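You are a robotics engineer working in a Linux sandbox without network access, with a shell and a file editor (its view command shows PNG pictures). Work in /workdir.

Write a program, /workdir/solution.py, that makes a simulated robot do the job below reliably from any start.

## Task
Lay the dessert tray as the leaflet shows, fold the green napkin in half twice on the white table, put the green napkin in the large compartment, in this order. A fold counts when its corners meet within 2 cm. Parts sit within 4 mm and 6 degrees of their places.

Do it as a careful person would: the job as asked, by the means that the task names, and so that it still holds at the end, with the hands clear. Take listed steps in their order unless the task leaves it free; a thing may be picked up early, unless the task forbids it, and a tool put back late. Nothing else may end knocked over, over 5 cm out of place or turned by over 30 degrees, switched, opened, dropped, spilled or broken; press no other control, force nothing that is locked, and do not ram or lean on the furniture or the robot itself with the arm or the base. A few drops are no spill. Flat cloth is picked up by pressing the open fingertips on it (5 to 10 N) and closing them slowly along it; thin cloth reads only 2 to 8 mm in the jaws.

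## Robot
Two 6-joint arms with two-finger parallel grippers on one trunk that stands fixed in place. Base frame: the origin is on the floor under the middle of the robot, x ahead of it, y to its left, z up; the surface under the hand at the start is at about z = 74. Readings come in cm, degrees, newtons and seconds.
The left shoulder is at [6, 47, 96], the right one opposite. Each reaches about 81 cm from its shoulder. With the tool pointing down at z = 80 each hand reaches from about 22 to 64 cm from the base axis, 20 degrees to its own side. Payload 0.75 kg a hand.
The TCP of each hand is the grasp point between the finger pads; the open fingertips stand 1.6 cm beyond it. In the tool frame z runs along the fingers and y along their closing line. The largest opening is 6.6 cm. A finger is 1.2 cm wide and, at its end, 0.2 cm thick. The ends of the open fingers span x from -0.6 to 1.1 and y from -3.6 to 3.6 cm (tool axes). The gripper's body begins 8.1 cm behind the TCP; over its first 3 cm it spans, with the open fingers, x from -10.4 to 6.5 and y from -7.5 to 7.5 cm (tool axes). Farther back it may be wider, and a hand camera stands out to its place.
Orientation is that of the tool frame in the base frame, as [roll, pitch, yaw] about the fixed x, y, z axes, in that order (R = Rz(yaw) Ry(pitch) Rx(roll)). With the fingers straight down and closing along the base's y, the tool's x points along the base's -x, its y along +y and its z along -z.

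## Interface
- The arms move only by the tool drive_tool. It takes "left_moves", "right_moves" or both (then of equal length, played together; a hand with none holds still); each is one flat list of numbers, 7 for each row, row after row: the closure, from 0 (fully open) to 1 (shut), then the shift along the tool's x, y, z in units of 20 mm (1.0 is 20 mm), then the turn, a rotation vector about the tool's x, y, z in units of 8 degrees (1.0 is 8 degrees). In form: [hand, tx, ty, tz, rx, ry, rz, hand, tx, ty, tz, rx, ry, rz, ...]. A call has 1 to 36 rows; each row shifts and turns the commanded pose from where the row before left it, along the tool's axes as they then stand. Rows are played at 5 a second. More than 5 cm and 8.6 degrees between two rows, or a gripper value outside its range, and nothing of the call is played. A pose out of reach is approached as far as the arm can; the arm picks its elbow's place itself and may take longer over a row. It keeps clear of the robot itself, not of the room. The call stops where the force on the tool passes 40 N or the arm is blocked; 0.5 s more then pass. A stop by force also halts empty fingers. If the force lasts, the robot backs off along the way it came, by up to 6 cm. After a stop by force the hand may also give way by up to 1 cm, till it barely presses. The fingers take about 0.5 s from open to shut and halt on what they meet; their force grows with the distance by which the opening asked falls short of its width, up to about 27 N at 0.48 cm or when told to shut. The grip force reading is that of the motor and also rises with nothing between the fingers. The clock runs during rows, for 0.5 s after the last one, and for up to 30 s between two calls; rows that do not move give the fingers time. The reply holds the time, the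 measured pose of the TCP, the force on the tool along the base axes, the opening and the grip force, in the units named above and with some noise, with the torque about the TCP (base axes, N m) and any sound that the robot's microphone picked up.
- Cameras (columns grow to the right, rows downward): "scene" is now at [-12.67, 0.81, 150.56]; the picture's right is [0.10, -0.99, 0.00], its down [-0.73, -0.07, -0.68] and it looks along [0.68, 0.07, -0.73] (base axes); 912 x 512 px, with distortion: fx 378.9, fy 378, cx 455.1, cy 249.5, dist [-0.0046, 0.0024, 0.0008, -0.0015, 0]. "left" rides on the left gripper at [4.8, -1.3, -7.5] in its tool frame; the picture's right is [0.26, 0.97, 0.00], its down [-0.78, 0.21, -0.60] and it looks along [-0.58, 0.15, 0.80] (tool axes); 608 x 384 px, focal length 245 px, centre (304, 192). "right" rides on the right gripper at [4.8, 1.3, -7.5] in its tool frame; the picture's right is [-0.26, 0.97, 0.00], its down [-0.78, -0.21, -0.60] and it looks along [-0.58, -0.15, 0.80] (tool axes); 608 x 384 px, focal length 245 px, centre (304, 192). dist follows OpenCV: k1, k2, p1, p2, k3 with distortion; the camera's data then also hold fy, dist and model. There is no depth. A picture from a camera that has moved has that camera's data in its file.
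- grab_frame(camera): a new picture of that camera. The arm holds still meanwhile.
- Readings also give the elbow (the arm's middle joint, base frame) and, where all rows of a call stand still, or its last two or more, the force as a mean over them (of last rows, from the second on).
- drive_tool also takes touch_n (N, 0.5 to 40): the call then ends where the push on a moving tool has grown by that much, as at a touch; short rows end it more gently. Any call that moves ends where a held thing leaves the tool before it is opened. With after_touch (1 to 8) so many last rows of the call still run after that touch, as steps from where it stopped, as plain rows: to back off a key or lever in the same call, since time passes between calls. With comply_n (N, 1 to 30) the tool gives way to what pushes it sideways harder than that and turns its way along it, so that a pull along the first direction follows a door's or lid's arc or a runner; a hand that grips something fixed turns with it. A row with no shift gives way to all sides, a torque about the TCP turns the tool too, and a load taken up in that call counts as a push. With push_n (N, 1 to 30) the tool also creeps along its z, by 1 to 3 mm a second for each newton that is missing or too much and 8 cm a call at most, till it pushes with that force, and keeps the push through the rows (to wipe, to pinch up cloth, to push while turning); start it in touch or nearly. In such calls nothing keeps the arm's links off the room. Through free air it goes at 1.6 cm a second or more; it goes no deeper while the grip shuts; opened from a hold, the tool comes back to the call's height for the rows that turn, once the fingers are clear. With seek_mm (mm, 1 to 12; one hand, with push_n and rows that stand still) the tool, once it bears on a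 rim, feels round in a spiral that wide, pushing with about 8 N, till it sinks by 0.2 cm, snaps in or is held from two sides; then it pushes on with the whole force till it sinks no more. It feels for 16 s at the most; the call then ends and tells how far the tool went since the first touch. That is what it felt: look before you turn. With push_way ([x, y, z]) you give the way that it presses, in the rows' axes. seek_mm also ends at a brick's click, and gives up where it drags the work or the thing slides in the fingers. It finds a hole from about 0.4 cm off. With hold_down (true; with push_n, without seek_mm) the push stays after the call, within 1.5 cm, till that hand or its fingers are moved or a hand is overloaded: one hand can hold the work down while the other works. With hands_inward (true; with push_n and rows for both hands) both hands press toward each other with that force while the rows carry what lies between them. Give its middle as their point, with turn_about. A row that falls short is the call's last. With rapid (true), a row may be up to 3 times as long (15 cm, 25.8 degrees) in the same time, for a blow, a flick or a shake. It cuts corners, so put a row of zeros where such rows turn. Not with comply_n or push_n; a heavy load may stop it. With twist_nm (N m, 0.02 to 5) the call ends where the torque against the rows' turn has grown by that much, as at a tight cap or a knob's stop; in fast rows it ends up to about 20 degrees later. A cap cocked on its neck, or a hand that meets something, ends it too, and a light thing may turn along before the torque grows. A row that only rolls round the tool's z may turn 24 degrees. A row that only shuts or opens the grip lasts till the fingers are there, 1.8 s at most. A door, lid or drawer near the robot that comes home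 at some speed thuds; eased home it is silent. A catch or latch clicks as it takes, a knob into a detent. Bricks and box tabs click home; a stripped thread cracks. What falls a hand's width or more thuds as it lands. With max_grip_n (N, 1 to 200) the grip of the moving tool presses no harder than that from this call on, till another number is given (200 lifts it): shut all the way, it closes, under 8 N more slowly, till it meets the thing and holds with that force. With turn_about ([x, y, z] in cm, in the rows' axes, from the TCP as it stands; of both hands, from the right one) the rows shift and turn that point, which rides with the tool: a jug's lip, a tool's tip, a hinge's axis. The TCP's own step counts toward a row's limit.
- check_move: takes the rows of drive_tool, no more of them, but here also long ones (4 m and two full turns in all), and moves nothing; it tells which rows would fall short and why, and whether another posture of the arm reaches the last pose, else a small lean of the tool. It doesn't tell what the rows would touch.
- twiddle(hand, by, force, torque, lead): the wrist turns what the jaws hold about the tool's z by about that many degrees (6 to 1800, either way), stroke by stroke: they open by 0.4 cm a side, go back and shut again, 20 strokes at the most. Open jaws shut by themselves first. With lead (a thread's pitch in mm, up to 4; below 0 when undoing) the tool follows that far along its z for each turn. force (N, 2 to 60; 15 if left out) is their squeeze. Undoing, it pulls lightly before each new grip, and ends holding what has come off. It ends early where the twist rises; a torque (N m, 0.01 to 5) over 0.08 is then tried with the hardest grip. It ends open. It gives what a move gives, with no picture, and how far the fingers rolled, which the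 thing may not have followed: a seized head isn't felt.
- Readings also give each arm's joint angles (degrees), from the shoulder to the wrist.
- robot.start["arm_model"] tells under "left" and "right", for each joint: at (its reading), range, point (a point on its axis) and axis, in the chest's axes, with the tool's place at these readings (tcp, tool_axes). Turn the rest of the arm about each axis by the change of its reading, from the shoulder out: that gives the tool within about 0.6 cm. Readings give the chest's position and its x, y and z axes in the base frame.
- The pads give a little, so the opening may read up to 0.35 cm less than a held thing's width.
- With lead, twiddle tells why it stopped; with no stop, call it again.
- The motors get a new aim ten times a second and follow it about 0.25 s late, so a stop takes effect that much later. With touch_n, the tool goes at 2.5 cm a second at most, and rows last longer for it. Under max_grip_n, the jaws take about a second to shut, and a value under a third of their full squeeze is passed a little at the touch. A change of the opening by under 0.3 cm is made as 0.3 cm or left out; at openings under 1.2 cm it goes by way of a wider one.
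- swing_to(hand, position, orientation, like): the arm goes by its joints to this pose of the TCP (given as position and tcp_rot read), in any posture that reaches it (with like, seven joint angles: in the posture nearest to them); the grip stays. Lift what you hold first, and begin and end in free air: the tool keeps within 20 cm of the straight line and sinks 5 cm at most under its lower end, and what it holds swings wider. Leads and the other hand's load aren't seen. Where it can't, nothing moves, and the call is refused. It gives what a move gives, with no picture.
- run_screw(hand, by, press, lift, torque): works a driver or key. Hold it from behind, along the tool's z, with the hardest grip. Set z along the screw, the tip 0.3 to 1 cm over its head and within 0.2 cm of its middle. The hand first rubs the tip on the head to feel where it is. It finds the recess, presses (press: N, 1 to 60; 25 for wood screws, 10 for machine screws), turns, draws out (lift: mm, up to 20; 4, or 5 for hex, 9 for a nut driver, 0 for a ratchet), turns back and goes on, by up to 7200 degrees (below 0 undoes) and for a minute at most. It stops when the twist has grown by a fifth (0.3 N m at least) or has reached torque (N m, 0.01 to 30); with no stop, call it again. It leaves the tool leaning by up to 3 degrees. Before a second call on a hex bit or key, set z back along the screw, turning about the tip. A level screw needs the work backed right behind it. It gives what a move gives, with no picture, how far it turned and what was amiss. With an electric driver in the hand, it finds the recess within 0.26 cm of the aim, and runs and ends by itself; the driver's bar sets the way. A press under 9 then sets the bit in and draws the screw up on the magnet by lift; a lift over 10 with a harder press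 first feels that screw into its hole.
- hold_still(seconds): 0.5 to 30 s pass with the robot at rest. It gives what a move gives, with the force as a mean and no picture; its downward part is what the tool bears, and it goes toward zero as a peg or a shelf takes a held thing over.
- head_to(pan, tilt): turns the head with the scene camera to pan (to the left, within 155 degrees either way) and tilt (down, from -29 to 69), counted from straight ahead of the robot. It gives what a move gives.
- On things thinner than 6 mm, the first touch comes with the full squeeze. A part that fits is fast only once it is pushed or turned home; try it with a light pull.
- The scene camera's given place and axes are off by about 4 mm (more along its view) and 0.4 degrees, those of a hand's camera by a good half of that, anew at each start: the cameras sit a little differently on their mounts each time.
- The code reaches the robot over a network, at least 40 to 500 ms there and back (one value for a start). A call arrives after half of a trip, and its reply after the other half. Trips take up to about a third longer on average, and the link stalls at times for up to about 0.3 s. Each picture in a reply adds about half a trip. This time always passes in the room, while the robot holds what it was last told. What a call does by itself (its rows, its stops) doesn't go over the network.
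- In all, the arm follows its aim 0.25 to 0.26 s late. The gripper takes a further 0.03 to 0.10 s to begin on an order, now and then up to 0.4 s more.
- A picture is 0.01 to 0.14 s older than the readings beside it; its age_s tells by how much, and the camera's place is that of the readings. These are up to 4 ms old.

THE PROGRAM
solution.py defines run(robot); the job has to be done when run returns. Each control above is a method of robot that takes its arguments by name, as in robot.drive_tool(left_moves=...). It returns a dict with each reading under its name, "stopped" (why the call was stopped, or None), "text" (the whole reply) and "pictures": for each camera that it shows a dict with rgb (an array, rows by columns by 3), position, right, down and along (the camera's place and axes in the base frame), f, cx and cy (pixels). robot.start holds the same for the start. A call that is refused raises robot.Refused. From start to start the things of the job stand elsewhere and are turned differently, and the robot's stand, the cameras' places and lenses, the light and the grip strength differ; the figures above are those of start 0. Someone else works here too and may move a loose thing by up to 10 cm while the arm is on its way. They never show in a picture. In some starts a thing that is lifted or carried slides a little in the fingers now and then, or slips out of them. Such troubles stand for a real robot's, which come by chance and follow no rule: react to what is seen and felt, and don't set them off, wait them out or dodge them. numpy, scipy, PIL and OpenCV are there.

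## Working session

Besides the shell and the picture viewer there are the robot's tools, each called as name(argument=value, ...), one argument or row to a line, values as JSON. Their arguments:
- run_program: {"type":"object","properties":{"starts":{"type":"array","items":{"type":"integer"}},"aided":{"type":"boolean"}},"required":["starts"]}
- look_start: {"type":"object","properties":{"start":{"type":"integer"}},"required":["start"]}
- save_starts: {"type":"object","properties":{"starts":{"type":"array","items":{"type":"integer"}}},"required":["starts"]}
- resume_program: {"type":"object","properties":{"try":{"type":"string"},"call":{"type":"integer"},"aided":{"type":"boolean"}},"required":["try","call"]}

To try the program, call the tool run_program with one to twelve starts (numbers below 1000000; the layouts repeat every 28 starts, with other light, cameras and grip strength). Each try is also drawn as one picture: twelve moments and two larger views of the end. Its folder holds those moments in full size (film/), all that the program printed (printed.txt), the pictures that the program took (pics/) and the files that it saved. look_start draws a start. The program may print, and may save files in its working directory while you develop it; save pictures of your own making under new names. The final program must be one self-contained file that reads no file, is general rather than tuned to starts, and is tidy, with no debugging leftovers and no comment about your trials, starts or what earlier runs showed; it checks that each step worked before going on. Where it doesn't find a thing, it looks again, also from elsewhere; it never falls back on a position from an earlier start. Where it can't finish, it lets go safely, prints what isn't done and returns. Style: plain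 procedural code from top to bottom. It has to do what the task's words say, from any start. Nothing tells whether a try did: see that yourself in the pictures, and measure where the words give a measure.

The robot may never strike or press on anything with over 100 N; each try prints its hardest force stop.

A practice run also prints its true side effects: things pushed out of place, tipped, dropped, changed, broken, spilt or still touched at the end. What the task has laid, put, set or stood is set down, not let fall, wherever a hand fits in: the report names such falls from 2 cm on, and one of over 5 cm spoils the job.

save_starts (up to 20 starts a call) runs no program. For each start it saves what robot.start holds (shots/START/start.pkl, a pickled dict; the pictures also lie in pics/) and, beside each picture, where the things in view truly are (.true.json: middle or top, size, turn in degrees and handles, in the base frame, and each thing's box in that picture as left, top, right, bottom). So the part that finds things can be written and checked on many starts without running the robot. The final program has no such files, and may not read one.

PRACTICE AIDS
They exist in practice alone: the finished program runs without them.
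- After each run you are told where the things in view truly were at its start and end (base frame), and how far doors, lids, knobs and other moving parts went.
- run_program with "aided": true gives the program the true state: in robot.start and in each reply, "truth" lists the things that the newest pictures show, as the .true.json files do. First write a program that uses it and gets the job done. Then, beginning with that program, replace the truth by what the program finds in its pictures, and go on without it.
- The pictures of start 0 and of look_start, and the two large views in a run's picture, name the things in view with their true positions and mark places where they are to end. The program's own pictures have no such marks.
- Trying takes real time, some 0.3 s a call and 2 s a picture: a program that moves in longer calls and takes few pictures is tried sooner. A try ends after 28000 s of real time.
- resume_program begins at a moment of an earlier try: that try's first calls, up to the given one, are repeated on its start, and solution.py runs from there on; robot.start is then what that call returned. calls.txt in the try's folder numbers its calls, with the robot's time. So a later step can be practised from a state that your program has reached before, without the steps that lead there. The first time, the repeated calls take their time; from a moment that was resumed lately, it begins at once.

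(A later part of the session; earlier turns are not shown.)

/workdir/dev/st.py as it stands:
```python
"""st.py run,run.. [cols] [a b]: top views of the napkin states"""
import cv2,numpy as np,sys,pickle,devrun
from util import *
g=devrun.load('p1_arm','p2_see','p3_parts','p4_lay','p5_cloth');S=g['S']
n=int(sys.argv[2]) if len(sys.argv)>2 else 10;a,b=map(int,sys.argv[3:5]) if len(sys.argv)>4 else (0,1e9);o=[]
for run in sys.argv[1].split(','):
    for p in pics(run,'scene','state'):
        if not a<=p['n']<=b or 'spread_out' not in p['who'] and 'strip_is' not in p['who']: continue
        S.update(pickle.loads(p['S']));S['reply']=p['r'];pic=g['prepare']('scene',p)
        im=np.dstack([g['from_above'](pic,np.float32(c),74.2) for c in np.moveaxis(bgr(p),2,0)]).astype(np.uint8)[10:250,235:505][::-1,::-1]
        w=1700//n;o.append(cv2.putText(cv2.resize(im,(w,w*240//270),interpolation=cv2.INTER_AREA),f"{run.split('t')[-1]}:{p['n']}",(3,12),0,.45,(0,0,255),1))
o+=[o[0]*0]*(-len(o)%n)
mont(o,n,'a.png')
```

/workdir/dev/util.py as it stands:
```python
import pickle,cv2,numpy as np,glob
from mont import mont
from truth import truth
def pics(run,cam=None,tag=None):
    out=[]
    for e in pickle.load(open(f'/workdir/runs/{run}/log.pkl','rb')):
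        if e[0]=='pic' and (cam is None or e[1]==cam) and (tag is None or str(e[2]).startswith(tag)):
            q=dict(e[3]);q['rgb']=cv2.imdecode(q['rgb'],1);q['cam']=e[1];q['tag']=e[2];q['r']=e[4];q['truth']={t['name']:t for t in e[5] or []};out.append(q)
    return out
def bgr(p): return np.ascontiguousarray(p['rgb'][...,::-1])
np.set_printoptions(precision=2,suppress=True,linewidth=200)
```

View /workdir/dev/a.png

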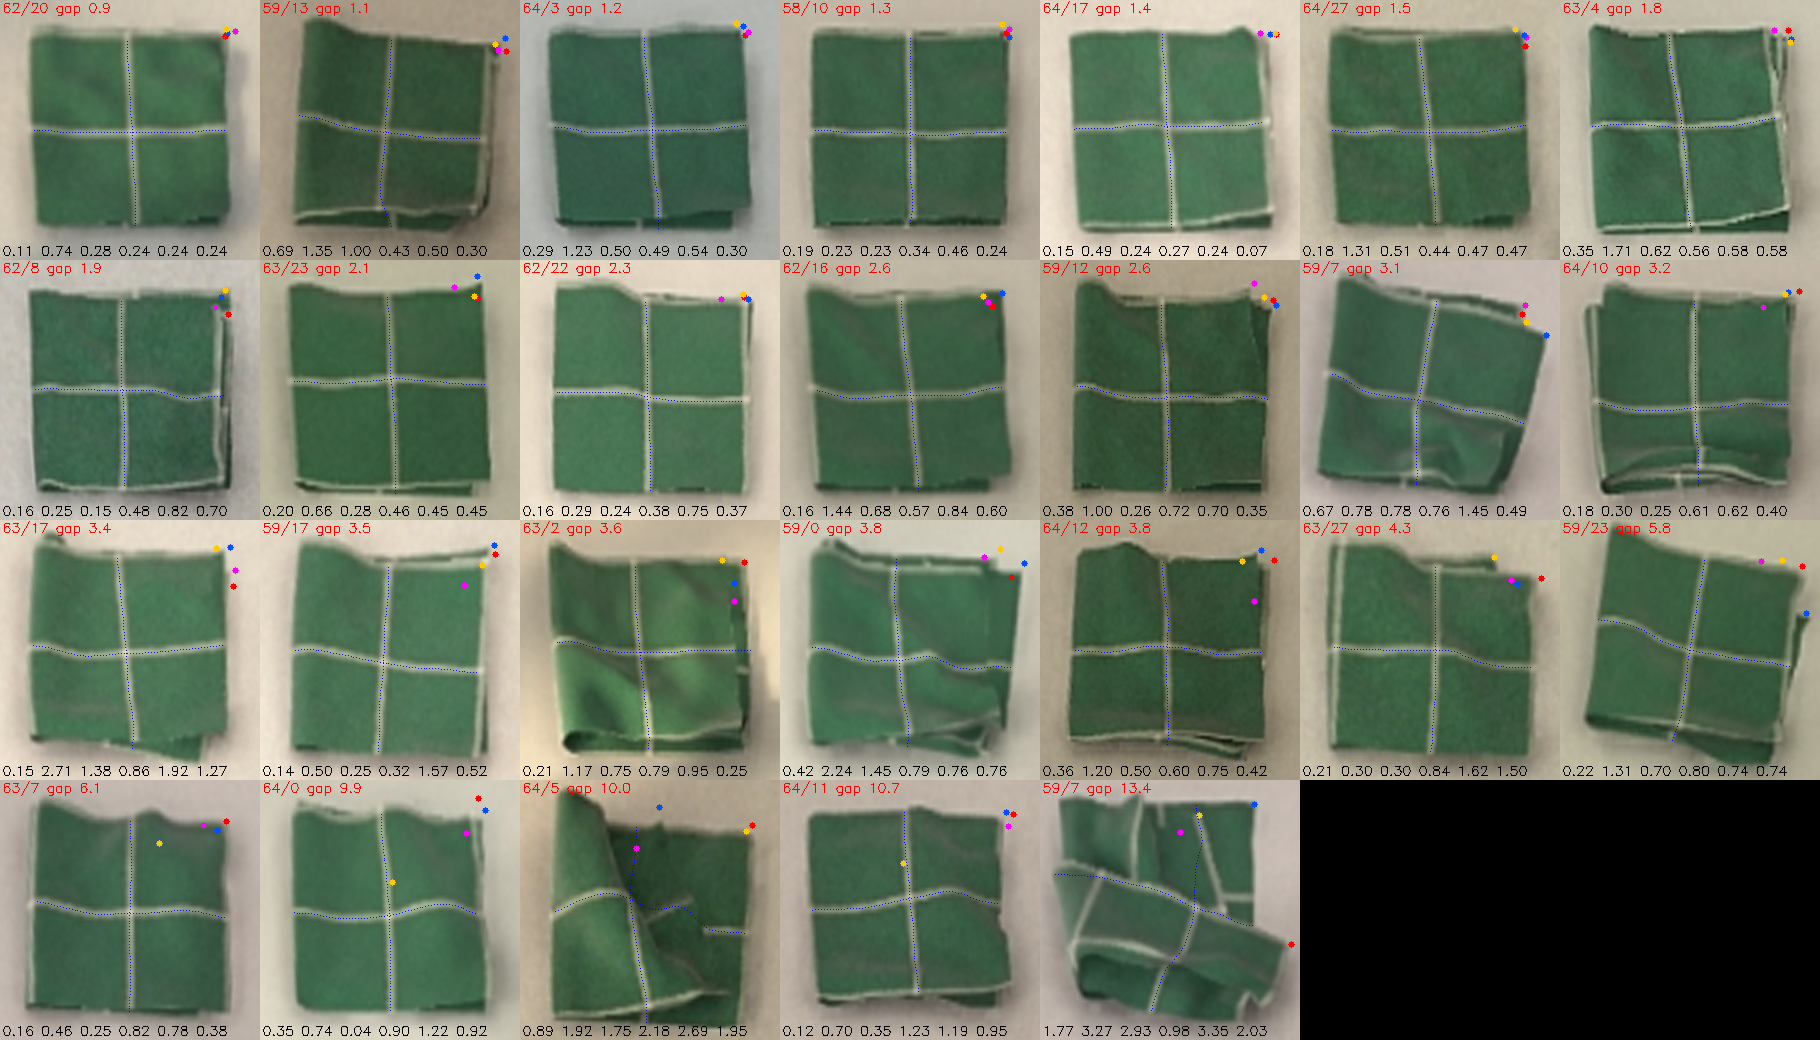

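View /workdir/dev/b.png

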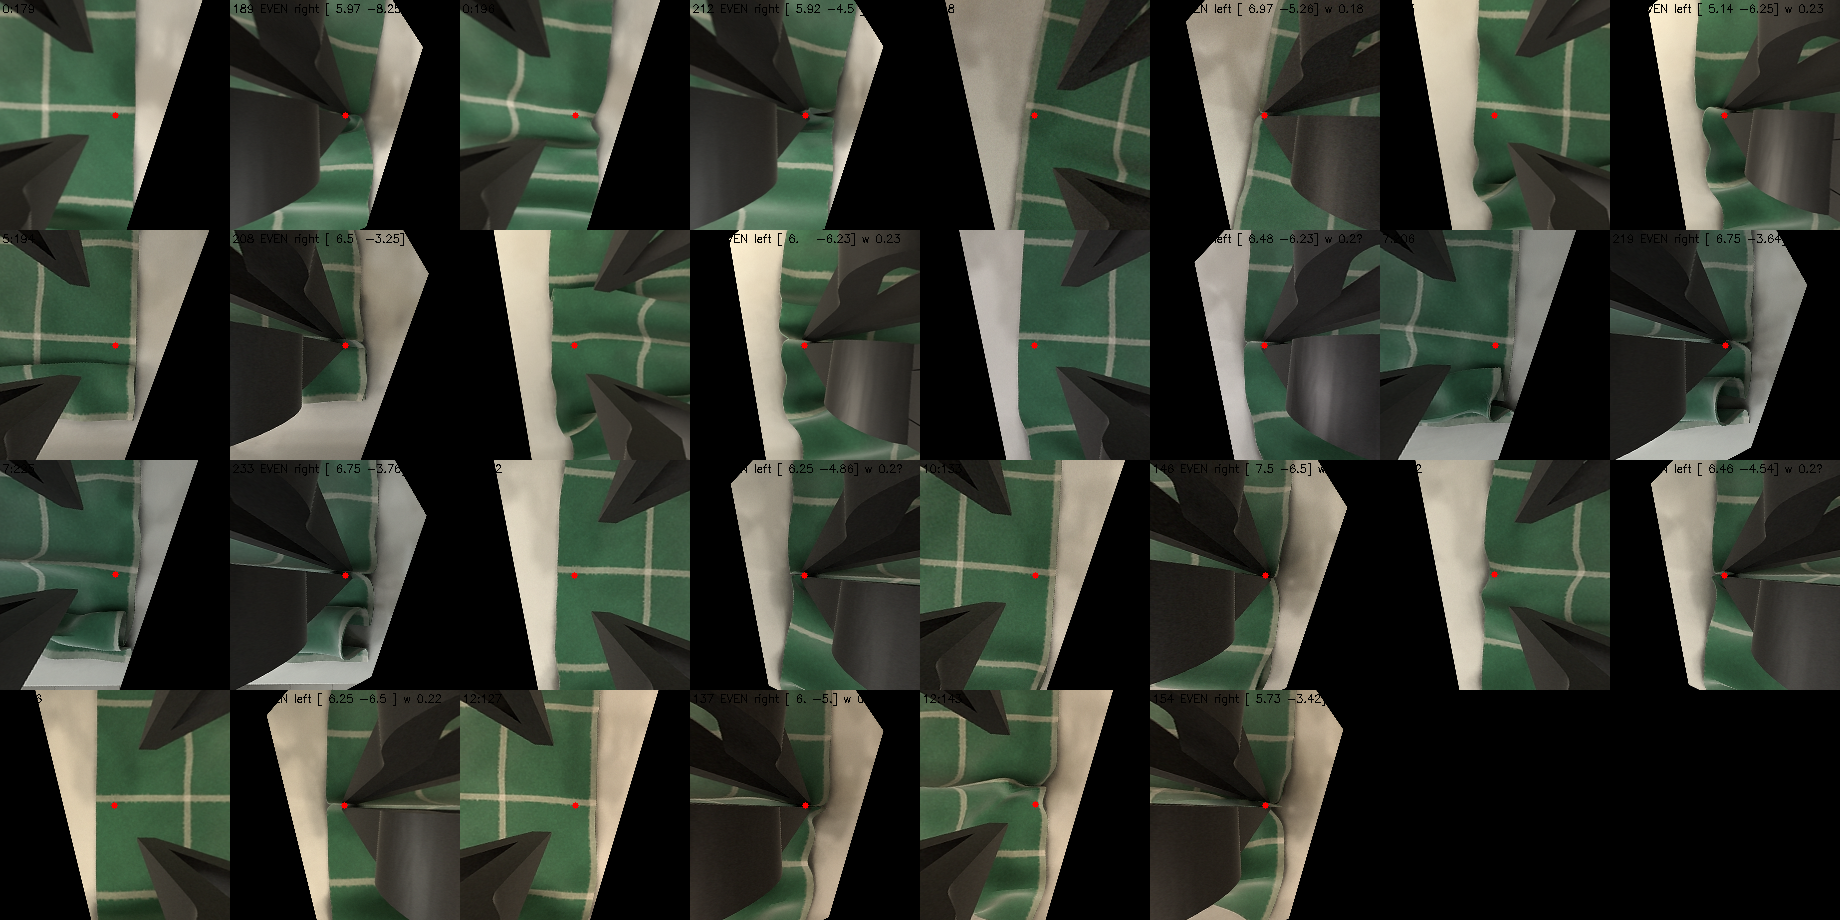

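```bash
cd /workdir/dev; cat p6_fold.py
```

```text
# ---------------------------------------------------------------- folding the napkin

BORDER = 0.6                                    # a pale stripe runs along two of the napkin's edges
NIP = 4.7                                       # opening from which the middle stripe is pinched up
NEAT = 2.9                                      # layers whose corners meet within 2 cm look no more ragged than this
# How the first fold is laid down: share of the way still to go, height, roll of the hands.
LAYING = [(1, 17, 8), (0.96, 15, 12), (0.8, 13.9, 20), (0.59, 13.1, 28), (0.43, 11.8, 36), (0.26, 9, 40), (0.09, 5, 40),
          (0, 1.5, 40)]
# How the left end is swung over: slant of the hinge, angle round it, distance from the middle, roll of the hand.
SWING = [(45, 45, 15, 25), (42, 90, 15, 0), (32, 120, 15, 0), (22, 135, 15, 0), (12, 147, 15, 0), (4, 160, 15, 15),
         (0, 172, 15.2, 30), (-0.5, 180, 15.3, 35)]


def ridge_poses(hand, stops):
    """The poses with which a hand takes its end of a ridge through stops (middle, way, length, roll), or None."""
    poses, former, inward = [], None, -90 * SIDE[hand]
    for middle, along, span, wish in stops:
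        options = []
        for lean, roll in itertools.product(range(-16, 49, 8), range(-50, 51, 10) if poses else [0]):
            F = rot_z(along - 90) @ rot_y(-roll)
            R = F @ tool_axes(inward, lean)
            p = middle + SIDE[hand] * span / 2 * F[:, 1] - R @ TIPS + 0.47 * abs(np.sin(np.radians(lean))) * UP
            spare, body = ease(hand, p, R), p + HAND_BODY @ R.T
            if spare > 0 and (body[:, 2] > on_map(S["relief"], body) + 0.5).all():
                cost = (lean / 40) ** 2 + ((roll - wish) / 25) ** 2 + 4 * np.exp(-spare / 8)
                options.append((cost + (((lean - former) / 20) ** 2 if poses else 0), lean, (p, R)))
        if not options:
            return None
        _, former, pose = min(options, key=lambda option: option[0])
        poses.append(pose)
    return poses


def stripe_offset(pic, place, along, reach):
    """How far beyond that place, seen from the robot, a stripe runs across; NaN if there is no cloth."""
    line = (stripe(pic, green_map(pic), place, along, reach) - place) @ rot_z(along - 90)[:2, :2]
    offsets = line[abs(line[:, 1]) < 1.0, 0]
    return np.median(offsets) if len(offsets) else np.nan


def pale_side(pics, cloth, way):
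    """1 if the napkin's edge that faces this way has the pale border, -1 if the opposite one has, 0 if neither shows."""
    votes, ring, steps = [0.0], outline(cloth), np.arange(-1.5, 2.5, 0.05)
    for side in (1, -1):
        out = side * rot_z(way)[:2, 0]
        edge = ring[(abs(unit(np.roll(ring, 4, 0) - np.roll(ring, -4, 0)) @ out) < 0.35) & ((ring - ring.mean(0)) @ out > 0)]
        rays = edge[:, None] + steps[:, None] * out
        for pic in pics:
            pixels = project(pic, np.dstack([rays, np.full(rays.shape[:2], TABLE + 0.2)]))
            red, green = sample(pic["rgb"][..., 0], pixels), sample(pic["green"], pixels) > 0.2
            clear = ~sample(pic["fingers"], pixels, 1).any(1) & green[:, :5].all(1) & ~green[:, -20:].any(1)
            ends = len(steps) - green[clear, ::-1].argmax(1)
            if len(ends) > 5:                   # an edge that is tucked under shows no border either
                shade = np.median([ray[end + 8] / ray[end + 15] for ray, end in zip(red[clear], ends)])
                note("shade", way, side, pic["camera"], len(ends), shade)
                votes.append(side * np.clip(0.86 - shade, -0.03 - 0.01 * side, 0.1))
    return np.sign(sum(votes))


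def pinched_evenly(hand, along):
    """Tells whether the stripes on both sides of the pinch are equally far from it, and not drawn in too far."""
    L.tag='pinched'
    pic, tips, out = look(hand), fingertips(hand)[:2], rot_z(along - 90)[:2, 0]
    L.tag=''
    both = [stripe_offset(pic, tips + 6 * side * out, along, 2.75) for side in (1, -1)]
    note("EVEN", hand, np.array(both) + [6, -6], "w", width(hand))
    return abs(sum(both)) < 1.4 and both[0] - both[1] > -0.6


def pinch_stripe(poses, spots, along, pics):
    """Pinch up both ends of the middle stripe, each again if need be; tells whether both are held squarely."""
    out = rot_z(along - 90)[:, 0]
    for _ in range(3):
        offsets = {hand: stripe_offset(pic, spots[hand], along, 3.5) for hand, pic in pics.items()}
        note("OFFSETS", offsets)
        if np.isnan(sum(offsets.values())):
            break
        pinches = {hand: (poses[hand][0] + (offsets[hand] - 0.2) * out, poses[hand][1]) for hand in pics}
        press_on(pinches, exact=True)
        if set_jaws(pinches, 0, 4):
            set_jaws(pinches, 0)
        move({hand: [(p + UP, R)] for hand, (p, R) in pinches.items()}, rest=1)
        amiss = {hand: pinches[hand] for hand in pinches if not (holds_cloth(hand) and pinched_evenly(hand, along))}
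        if not amiss:
            return holds_cloth(*SIDE)
        for hand in amiss:
            if holds_cloth(hand):               # opened on the table, the fingers smooth the pinch out again
                press_on({hand: amiss[hand]})
        set_jaws(amiss, 6.0, 3)
        move({hand: [(p + 4.5 * UP - R[:, 2], R)] for hand, (p, R) in amiss.items()}, step=1.5)
        set_jaws(amiss, NIP)
        L.tag='above'
        pics = {hand: look(hand) for hand in amiss}
        L.tag=''
    let_go(*SIDE)
    return False


def fold_once(cloth, line):
    """Lift the napkin by its middle stripe till the halves hang together, and lay them down on their side.

    Both hands keep hold of the fold, which ends nearest to the robot. Tells whether that went well.
    """
    spots = {hand: line[abs(norm(line - line[end]) - 1.5).argmin()] for hand, end in (("left", -1), ("right", 0))}
    middle, chord = (spots["left"] + spots["right"]) / 2, spots["left"] - spots["right"]
    along, end = heading(chord), np.array([max(36.5, S["edge"] + 5), max(12, S["lane"] + SPAN / 2)])
    stops = [(at(middle, TABLE), along, norm(chord), 0),
             (at(0.8 * middle + 0.2 * (end + [19, 0]), TABLE + 13), 0.8 * along + 18, SPAN, 0)]
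    stops += [(at(end + [share * min(23, S["far"] - end[0]), 0], TABLE + z), 90, SPAN, roll) for share, z, roll in LAYING]
    poses = {hand: ridge_poses(hand, stops) for hand in SIDE}
    note("FOLD", middle, norm(chord), along, S["far"], S["lane"], [bool(p) for p in poses.values()])
    pics = all(poses.values()) and hover({hand: poses[hand][0] for hand in SIDE}, cloth, NIP)
    if not pics:
        return False
    S["border"] = BORDER * pale_side(pics.values(), cloth, along)
    note("BORDER", S["border"], true_border())
    if not pinch_stripe({hand: poses[hand][0] for hand in SIDE}, spots, along, pics):
        return False
    lift(SIDE, 1.5)
    for up in ([1, 2], [7, 5, 3, 2], [7, 5, 3, 2]):
        for leg, rest in ((up, 5), (range(3, len(stops)), 1)):
            move({hand: [poses[hand][k] for k in leg] for hand in SIDE}, step=1.5, rest=rest)
            if not holds_cloth(*SIDE):
                return False
        snapshot('strip', 'scene')
        if strip_is_even():
            return True
    return no_time_left()


def no_time_left():
    """Tells whether it is too late to open the napkin out once more."""
    return time.time() > S["time up"] - 2000


def raggedness(pic, place, inward):
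    """How far the top layer's corner lies inside the others, plus how far the edges beside it step in and out."""
    steps = np.arange(-4, 6.5, 0.1)
    grid = np.stack(np.meshgrid(steps, steps, indexing="ij"), -1)
    pixels = project(pic, place + 0.25 * UP + grid @ rot_z(inward - 45).T[:2])
    green, light = sample(pic["green"] * (pic["fingers"] == 0), pixels), np.log(0.1 + sample(pic["light"], pixels))
    cloth = largest(cv2.morphologyEx(np.uint8(ndimage.binary_opening(green > 0.07)), cv2.MORPH_CLOSE, np.ones((13, 13))))
    if not cloth.any():
        return np.inf
    lines = abs(cv2.GaussianBlur(light, (0, 0), 1.0) - cv2.GaussianBlur(light, (0, 0), 2.0))
    plain = cloth & (green > 0.1) & (lines < max(0.014, 6 * np.median(lines[cloth])))
    top = largest(ndimage.binary_opening(plain, np.ones((18, 18))))
    if not top.any():
        return np.inf
    tip, top_tip = [grid[mask][grid[mask].sum(1).argmin()] for mask in (cloth, top)]
    edges = [steps[mask[:, (abs(steps - start - 2.7) < 2.1) & mask.any(0)].argmax(0)]
             for mask, start in ((cloth, tip[1]), (cloth.T, tip[0]))]
    note("RAGGED", pic["camera"], norm(top_tip - grid[cloth & (norm(grid - tip) < 3.5)].min(0)), max(np.ptp(edge) if len(edge) else np.inf for edge in edges))
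    return (norm(top_tip - grid[cloth & (norm(grid - tip) < 3.5)].min(0))
            + max(np.ptp(edge) if len(edge) else np.inf for edge in edges))


def strip_is_even():
    """Tells whether the open corners of the folded napkin meet, a quarter's length beyond the top stripe."""
    L.tag='strip'
    ragged = [raggedness(look(hand), at(fingertips(hand) + [14, 1.5 * side, 0], TABLE), -135 * side)
              for hand, side in SIDE.items()]
    L.tag=''
    pic, cloth = find_napkin()
    middle = (fingertips("left") + fingertips("right"))[:2] / 2
    line = stripe(pic, cloth, middle + [6, 0], 90, 3.0) - middle
    line, S["skew"] = line[abs(line[:, 1]) < 11], 0.0
    if len(line) < 100:
        return False
    ys = np.array([-14.0, 14.0])
    ends = np.array([CELL * np.flatnonzero(on_map(cloth, middle + [0, y] + np.outer(np.arange(90), [CELL, 0]))).max(initial=0)
                     for y in ys])
    slope, level_with = np.polyfit(line[:, 1], line[:, 0], 1)
    beyond, S["skew"] = ends - level_with - slope * ys, -np.degrees(slope)
    note("STRIP", ends, beyond.round(1))
    return max(ragged) < NEAT + 0.2 and abs(beyond - 7.9).max() < 1.1 and np.ptp(ends) < 1.6


def swing_pose(middle, slant, angle, distance, roll):
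    hinge = rot_z(slant) @ rot_x(angle) @ rot_z(-slant)
    tips = at(middle, TABLE) + distance * hinge @ rot_z(80)[:, 0]
    tips[2] = max(tips[2], TABLE + 1.2)
    for lag in range(0, 90, 5):                 # the wrist cannot roll quite as far as the cloth turns
        R = rot_y(-roll) @ tool_axes(heading(-hinge[:, 1]) + lag, 10 * (angle > 45), bearing("left", tips))
        if -120 < inverse("left", tips - R @ TIPS, R)[5] < 163:
            break
    return tips - R @ TIPS, R


def slip_off(hand, away):
    """Open the hand a little and draw it back off the fold."""
    set_jaws([hand], 2.0, 2)
    p, R = tcp(hand)
    move({hand: [(p - 5 * R[:, 2] - unit(at(R[:, 2], 0)), R), (p - 6 * R[:, 2] + away, R)]}, step=2.0)


def cross_stripe(pic, cloth, middle, y):
    """How far to the left of this y, counted from the middle, a stripe reaches the open edges; NaN if it is hidden."""
    line = stripe(pic, cloth, middle + [SIZE / 4, y], 0, 3.0) - middle
    line = line[line[:, 0] > 5]
    return np.polyval(np.polyfit(*line.T, 1), 14.5) - y if len(line) > 30 else np.nan


def fold_again():
    """Let go of the folded napkin's right end, and swing its left end over till the stripes lie on each other.

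    Tells whether they do; if not, the left hand keeps hold.
    """
    middle, skew = (fingertips("left") + fingertips("right"))[:2] / 2 - [2.2, 0], S["skew"]
    slip_off("right", [0, -22, 12])
    pic, cloth = find_napkin()
    stripes = [cross_stripe(pic, cloth, middle, k * SIZE / 4) for k in (-1, 0, 1)]
    note("GOAL", skew, np.array(stripes), true_corners())
    if not np.ptp(stripes) < 1.5:
        return False
    shift, first = np.array([-0.75, S["border"] + np.mean(stripes) - 0.55]), 0
    for swing in range(3):
        move({"left": [swing_pose(middle + shift * [min(k / 4, 1), min(k, 1)], *np.add(SWING[k], [skew, 0, 0, 0]))
                       for k in [*range(len(SWING) - 2, first, -1)] * bool(first) + [*range(first, len(SWING))]]}, step=1.5)
        short = cross_stripe(*find_napkin(), middle, -SIZE / 4) - stripes[0] - S["border"]
        note("SWUNG", shift, "short", short, true_corners())
        if short < -0.9:                        # gone too far: the crease only rolls back when it is opened wide
            shift, first = shift + [0, min(-short, 1.5)], 1
        elif short > 0.9:
            shift, first = shift + [0.2, 0.25 - 0.6 * short], 3
        else:
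            break
    if not (holds_cloth("left") and (abs(short) < 1.3 or no_time_left())):
        snapshot('square', 'left')
        return False
    slip_off("left", [0, 0, 8])
    snapshot('square', 'left')
    return True


def corners_meet(cloth, inward, z):
    """Look closely at the open corner of the folded napkin; inward is the way from there to its middle."""
    corner = outline(cloth)[(outline(cloth) @ rot_z(inward)[:2, 0]).argmin()]
    views = []
    for hand, turn, height in itertools.product(SIDE, (0, -20, 20, -40, 40), (5.5, 8, 11)):
        cost, pose = hand_pose(hand, at(corner - 4 * rot_z(inward + turn)[:2, 0], z + height), inward + turn, False, OPENING)
        views.append((cost + abs(turn) / 10 + height / 2, hand, pose))
    _, hand, pose = min(views, key=lambda view: view[0])
    S["closure"][hand] = 0.0
    travel({hand: within_reach(hand, *pose)})
    L.tag='close %d %.1f' % (inward, z)
    pic = look(hand)
    L.tag=''
    park(hand)
    return raggedness(pic, at(corner, z), inward) < NEAT


def shake_out():
    """Give up a crooked fold; if the left hand still has it, the napkin is trailed from there."""
    S["twist"]["left"] = -45
    if holds_cloth(*SIDE):
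        slip_off("right", [0, -22, 12])
    if not (holds_cloth("left") and trail()):
        let_go(*SIDE)


def is_folded(cloth, size):
    """Tells whether the napkin still has the outline of a square of that size."""
    _, sides, _, fullness = square_of(cloth)
    note("SQUARE", *square_of(cloth))
    return 14 < sides.min() and sides.max() < min(size + 1.6, 19.8) and fullness > 0.8


# ---------------------------------------------------------------- putting the napkin on the tray

LOWER_TIP = TIPS + [0, 3.47, 0]                 # of the open hand that lies on its side
BITE = 3.0                                      # how far that fingertip slides under the napkin
RAISED = 4.5                                    # height of the fingers that takes the front corners over the rim
TRAILING = 11.0                                 # drawn by its edge, the napkin pivots this far behind the fingers


def side_pose(place, toward, slope, point=TIPS):
    """The cost and the pose of the right hand on its side, its fingers pointing about that way at about that slope."""
    options = []
    for steeper, lag, tilt in itertools.product(range(0, 50, 5), range(-45, 31, 5), (0, 10, 20)):
        R = rot_y(-tilt) @ rot_z(toward + lag) @ rot_y(slope + steeper - 90) @ tool_axes(90)
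        p = place - R @ point
        body, spare = p + HAND_BODY @ R.T, min(ease("right", p, R), 100 - inverse("right", p, R)[5])
        blocked = spare < 0 or (body[:, 2] < on_map(S["relief"], body) + 1).any()
        cost = (steeper / 15) ** 2 + (lag / 15) ** 2 + (tilt / 8) ** 2 + 4 * np.exp(-spare / 8)
        options.append((cost + 1000 * blocked, (p, R)))
    return min(options, key=lambda option: option[0])


def green_share(pic, places):
    """The share of these places on the table, as far as the picture shows them, that the napkin covers."""
    pixels = project(pic, places + 0.3 * UP)
    shown = sample(pic["fingers"], pixels, 1) == 0
    return np.sum((sample(pic["green"], pixels) > 0.1) & shown, -1) / np.maximum(shown.sum(-1), 1)


def scoop(edge, yaw, p, R):
    """Slide one finger under the folded napkin's near edge and lift it; tells whether all the layers are held."""
    inward, aside = rot_z(yaw).T[:2]
    S["closure"]["right"] = 0.0
    travel({"right": side_pose(edge + 10 * UP, yaw + 8, 70)[1]})
    if move({"right": [(p - 1.2 * inward + 2.5 * UP, R)]}, step=2.0, rest=1):
        S["steeper"] += 4
        return False
    depths = np.arange(-2.5, 4, 0.1)
    grid = edge + depths[:, None, None] * inward + np.linspace(-3, 1, 9)[:, None] * aside
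    L.tag='gathered'
    covered = green_share(look("right"), grid) > 0.5
    L.tag=''
    note("edge at", depths[covered.argmax()], covered.mean())
    if covered[:5].any() or covered[-15:].mean() < 0.7:
        return False
    p = p + (depths[covered.argmax()] - 0.2) * inward
    move({"right": [(p - 1.2 * inward + 0.8 * UP, R), (p - 1.2 * inward - 0.3 * UP, R)]}, step=0.6, rest=1)
    note("low", S["reply"]["right_force"], tcp("right")[0] - p)
    move({"right": [(p - 0.6 * inward - 0.35 * UP, R), (p + BITE * inward - 0.3 * UP, R)]}, step=0.4)
    set_jaws(["right"], 0, 5)
    move({"right": [(at(fingertips("right") + inward, TABLE + 7) - R @ TIPS, R)]}, step=1.2, rest=1)
    L.tag='gathered'
    under = at(fingertips("right"), TABLE) - 1.8 * inward + np.linspace(-6.5, -4, 11)[:, None] * aside
    left_lying = green_share(look("right"), under)
    L.tag=''
    note("GATHER w", width("right"), "left lying", left_lying)
    if holds_cloth("right") and left_lying < 0.85:
        return True
    move({"right": [(at(p + BITE * inward + R @ LOWER_TIP, TABLE + 1.4) - R @ TIPS, R)]}, step=1.2)
    slip_off("right", [0, 0, 8])
    return False


def tow(yaw):
    """Draw the napkin round and into the large compartment, with its front lifted over the rim."""
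    pivot = fingertips("right")[:2] + (TRAILING - 2.5) * rot_z(yaw)[:2, 0]
    entry = rot_z(270 + np.clip(wrap(S["tray"][2], 90), -8, 10))[:2, 0]
    start, end = pivot - [0, 2.3], from_tray(COMPARTMENT)[:2] - 7.3 * entry - [1.5, 0]
    bend, length = end - 0.4 * norm(end - start) * entry, norm(end - start)
    first = heading(bend - start) % 360
    stops = [(pivot + t * (start - pivot), 180 + yaw + t * (first - 180 - yaw), 2.0) for t in np.linspace(0, 1, 8)]
    for t in np.linspace(0, 1, int(length / 2))[1:]:
        a, b = start + t * (bend - start), bend + t * (end - bend)
        stops.append((a + t * (b - a), heading(b - a), np.interp((1 - t) * length, (0, 2, 8, 19, 24), (2.4, 3.5, RAISED, RAISED, 2))))
    plans = [side_pose(at(place + (TRAILING - 0.55 * (z - 2)) * rot_z(ahead)[:2, 0], TABLE + z), ahead + 183,
                       min(62 + 10 * k, 85)) for k, (place, ahead, z) in enumerate(stops)]
    note("TOW", pivot, end, first, np.array([plan[0] for plan in plans]).round(1))
    for leg in (plans[:8], plans[8:-10], plans[-10:]):
        if holds_cloth("right"):
            move({"right": [pose for _, pose in leg]}, step=1.2, rest=1)
        snapshot('towed', 'right', 'scene')
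    sweep_jaws(["right"], 3.6, at(1.8 * entry, 0.3), 3)
    p, R = tcp("right")
    move({"right": [(p + at(1.5 * entry, 1.5), R), (p + at(1.5 * entry, 7), R)]}, step=1.0)


def nudge(cloth, place, shift, turn=0.0):
    """Press on the folded napkin and slide and turn it as a whole; tells whether a hand got to it."""
    plans = []
    for hand, yaw, lean in itertools.product(SIDE, range(0, 360, 30), (0, 15, -15, 30, -30)):
        costs, poses = zip(*[hand_pose(hand, place + t * shift, yaw + t * turn, True, OPENING, [lean])
                             for t in np.linspace(0, 1, 2 + int(abs(turn) / 20))])
        rolled = inverse(hand, *poses[-1])[5] - inverse(hand, *poses[0])[5]
        plans.append((max(costs) + abs(lean * turn) / 200 + 1000 * (abs(rolled) > 180), poses, hand))
    cost, poses, hand = min(plans, key=lambda plan: plan[0])
    note("NUDGE", cost, hand, place, shift, turn, heading(-poses[0][1][:, 0]))
    if cost >= 1000 or not hover({hand: poses[0]}, cloth, OPENING):
        return False
    press_on({hand: poses[0]})
    pressed = (tcp(hand)[0] - poses[0][0]) * UP
    move({hand: [(p + pressed, R) for p, R in poses[1:]]}, step=0.6, rest=1, spread=2)
    note("nudged f", S["reply"][hand + "_force"], fingertips(hand)[2])
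    lift([hand], 4)
    return True


def stow():
    """Bring the folded napkin into the large compartment; tells whether it lies there and need not be folded anew.

    It is first turned so that the round edge of the second fold, which wraps all the layers, faces the robot.
    """
    S["steeper"], yaw, folded_size, scoops = 0, -90, None, 0
    for step in range(14):
        take_stock([])
        _, cloth = find_napkin()
        middle, sides, seen_yaw, _ = square_of(cloth)
        yaw, folded_size = yaw + wrap(seen_yaw - yaw, 90), folded_size or sides.max()
        if on_tray(at(middle, 0)):
            _, cloth = find_napkin(TABLE + TRAY_FLOOR + 0.4)
            snapshot('stowed')
            points = in_tray(np.c_[MAP_XY[cloth], np.zeros(cloth.sum())])[:, :2] - COMPARTMENT[:2]
            note("INSIDE", points.min(0), points.max(0), yaw)
            if not is_folded(cloth, folded_size) or abs(points).max() < 10.6:
                S["neat"] = is_folded(cloth, folded_size) and corners_meet(cloth, yaw - 135, TABLE + TRAY_FLOOR)
                return S["neat"] or no_time_left()
            off = rot_z(S["tray"][2]) @ at((points.min(0) + points.max(0)) / 2, 0)
            nudge(cloth, from_tray(COMPARTMENT) + off - 3 * unit(off), -off)
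            continue
        snapshot('ready')
        note("YAW", yaw)
        if not (is_folded(cloth, folded_size) and (step or no_time_left() or corners_meet(cloth, yaw - 135, TABLE))):
            return False
        slide_tray(S["berth"], 3.0)
        find_room()
        edge = at(middle, TABLE) + rot_z(yaw) @ [-sides[0] / 2, (0, 1.5, -1.5)[scoops % 3], 0]
        cost, pose = side_pose(edge, yaw + 8, np.interp(edge[0], (31, 37), (46, 34)) + S["steeper"], LOWER_TIP)
        note("SCOOP", cost, edge)
        if cost > 6 or abs(yaw) > 25:
            turn = np.clip(-yaw, -78, 78)
            shift = np.clip([max(43, S["edge"] + 12), S["lane"] + 9] - middle, -5, 5) * (abs(turn) < 45)
            if nudge(cloth, at(middle + [-0.7, 0.7], TABLE), at(shift, 0), turn):
                yaw += 0.53 * turn              # the fingers may have slipped; the next look tells
        elif scoop(edge, yaw, *pose):
            tow(yaw)
            yaw = 90
        else:
            scoops += 1
    raise Unfinished("the folded napkin could not be brought into the large compartment")


def do_napkin():
    """Spread, fold and stow the napkin, beginning anew whenever a fold comes out crooked."""
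    S.update({"tolerance": 0.8, "laid inward": False})
    find_room()
    for attempt in itertools.count():
        if not (fold_once(*spread_out(anew=attempt % 3 == 2)) and fold_again()):
            shake_out()
        elif stow():
            return


# ---------------------------------------------------------------- the job

def put_right(within):
    """Lay again whichever of the parts that no deep ring holds has left its place."""
    names = [CHERRY, LID, MACARON, SPOON]
    for k, name in enumerate(names):
        if not still_sits(name, within):
            lay(name, names[k:])


def do_job():
    S["time up"] = time.time() + PATIENCE
    survey()
    home, names = S["tray"], list(PARTS)
    slide_tray(tray_for_laying())
    for k, name in enumerate(names):
        lay(name, names[k:])
    take_stock([])
    snapshot('laid')
    S["berth"] = tray_for_napkin(home)
    unturned = tray_pose(from_tray(COMPARTMENT, S["berth"]), home[2])
    slide_tray(unturned)
    slide_tray(S["berth"], 3.0)
    if norm(S["tray"] - home) > 2:
        put_right(0.3)
    set_jaws(SIDE, OPENING, max_grip_n=200)
    snapshot('laid')
    do_napkin()
    slide_tray(unturned, 8.0, 22)
    slide_tray(home, 3.5, 22)
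    snapshot('laid')
    put_right(0.4)
    park(*SIDE)
    snapshot('laid')
    snapshot('stowed')
    if not S["neat"]:
        raise Unfinished("the corners of the folded napkin do not meet")


def give_up():
    """Set down whatever the hands hold, and take them clear."""
    for hand in SIDE:
        if S["closure"][hand] == 1:
            p, R = tcp(hand)
            move({hand: [(at(p, TABLE + TIP + 0.5), R)]}, step=0.4, touch_n=8)
            set_jaws([hand], min(width(hand) + 1.5, OPENING))
            lift([hand], 8)
    park(*SIDE)


def run(robot):
    begin(robot)
    try:
        do_job()
    except (Unfinished, robot.Refused) as trouble:
        print("Not done:", trouble)
        give_up()
```

```bash
cd /workdir/dev; python st.py 064_start4,064_start23,064_start7 10 | cut -c1-200 | head -90
```

```text
(no output)
```

```bash
cd /workdir; ls; ls -t tries 2>/dev/null | head -15; timeout 60 grep -rIl -e "02:55" -e "until" --include=*.txt --include=*.md --include=*.log . 2>/dev/null | head; cat dev/st.py; cat dev/use.py; cat solution.py
```

```text
dev
pics
runs
shots
solution.py
start0
"""st.py run,run.. [cols] [a b]: top views of the napkin states"""
import cv2,numpy as np,sys,pickle,devrun
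from util import *
g=devrun.load('p1_arm','p2_see','p3_parts','p4_lay','p5_cloth');S=g['S']
n=int(sys.argv[2]) if len(sys.argv)>2 else 10;a,b=map(int,sys.argv[3:5]) if len(sys.argv)>4 else (0,1e9);o=[]
for run in sys.argv[1].split(','):
    for p in pics(run,'scene','state'):
        if not a<=p['n']<=b or 'spread_out' not in p['who'] and 'strip_is' not in p['who']: continue
        S.update(pickle.loads(p['S']));S['reply']=p['r'];pic=g['prepare']('scene',p)
        im=np.dstack([g['from_above'](pic,np.float32(c),74.2) for c in np.moveaxis(bgr(p),2,0)]).astype(np.uint8)[10:250,235:505][::-1,::-1]
        w=1700//n;o.append(cv2.putText(cv2.resize(im,(w,w*240//270),interpolation=cv2.INTER_AREA),f"{run.split('t')[-1]}:{p['n']}",(3,12),0,.45,(0,0,255),1))
o+=[o[0]*0]*(-len(o)%n)
mont(o,n,'a.png')
"""use.py x4 [main]: write the dev stub and check for undefined names"""
import sys,glob,dis,builtins,types,os,devrun
parts=[os.path.basename(f)[:-3] for f in sorted(glob.glob('/workdir/dev/p[0-9]*.py'))]+['xc']+sys.argv[1].split(',')
g=devrun.load(*parts)
def walk(c):
    for i in dis.get_instructions(c):
        if i.opname in('LOAD_GLOBAL','LOAD_NAME') and i.argval not in g and not hasattr(builtins,i.argval) and i.argval!='L': print('UNDEFINED',i.argval,c.co_name)
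    for k in c.co_consts:
        if isinstance(k,types.CodeType): walk(k)
for v in g.values():
    if isinstance(v,types.FunctionType) and v.__globals__ is g: walk(v.__code__)
open('/workdir/solution.py','w').write(f"import sys; sys.path.insert(0,'/workdir/dev')\nimport devrun\ndef run(robot): devrun.go(robot,{parts},'{sys.argv[2] if len(sys.argv)>2 else 'main'}',{60*float(os.environ.get('MIN',8))})\n");print('ok',parts)
import sys; sys.path.insert(0,'/workdir/dev')
import devrun
def run(robot): devrun.go(robot,['p1_arm', 'p2_see', 'p3_parts', 'p4_lay', 'p5_cloth', 'p6_fold', 'xc', 'y5'],'main',4320.0)
```

look_start(
  start=0,
)

```text
t: 0.0
left_position: [32.12, 14.93, 101.67]
left_tcp_rot: [179.5, -0.4, 180.0]
left_force: [-0.2, -0.4, 0.8]
left_torque: [0.05, -0.01, -0.03]
left_gripper_width: 6.6
left_grip_force: 0.2
left_joint angles: [50.8, 11.3, 0.0, 83.7, 0.1, 85.6, 50.8]
left_elbow: [13.41, 37.9, 124.3]
right_position: [38.72, -15.72, 97.94]
right_tcp_rot: [-179.5, -0.4, -179.9]
right_force: [-0.6, -1.0, 1.0]
right_torque: [-0.03, 0.01, -0.03]
right_gripper_width: 6.6
right_grip_force: 0.2
right_joint angles: [43.7, 19.9, 0.0, 78.3, 0.0, 82.5, 43.6]
right_elbow: [17.39, -36.08, 122.2]
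chest position: [0.0, -0.01, 95.99]
chest axes: [[1.0, 0.0, 0.0], [0.0, 1.0, 0.0], [0.0, 0.0, 1.0]]
head pan, tilt: [5.8, 46.8]
pictures: runs/065_start0/pics/000_scene.png, runs/065_start0/pics/000_right.png, runs/065_start0/pics/000_left.png
```

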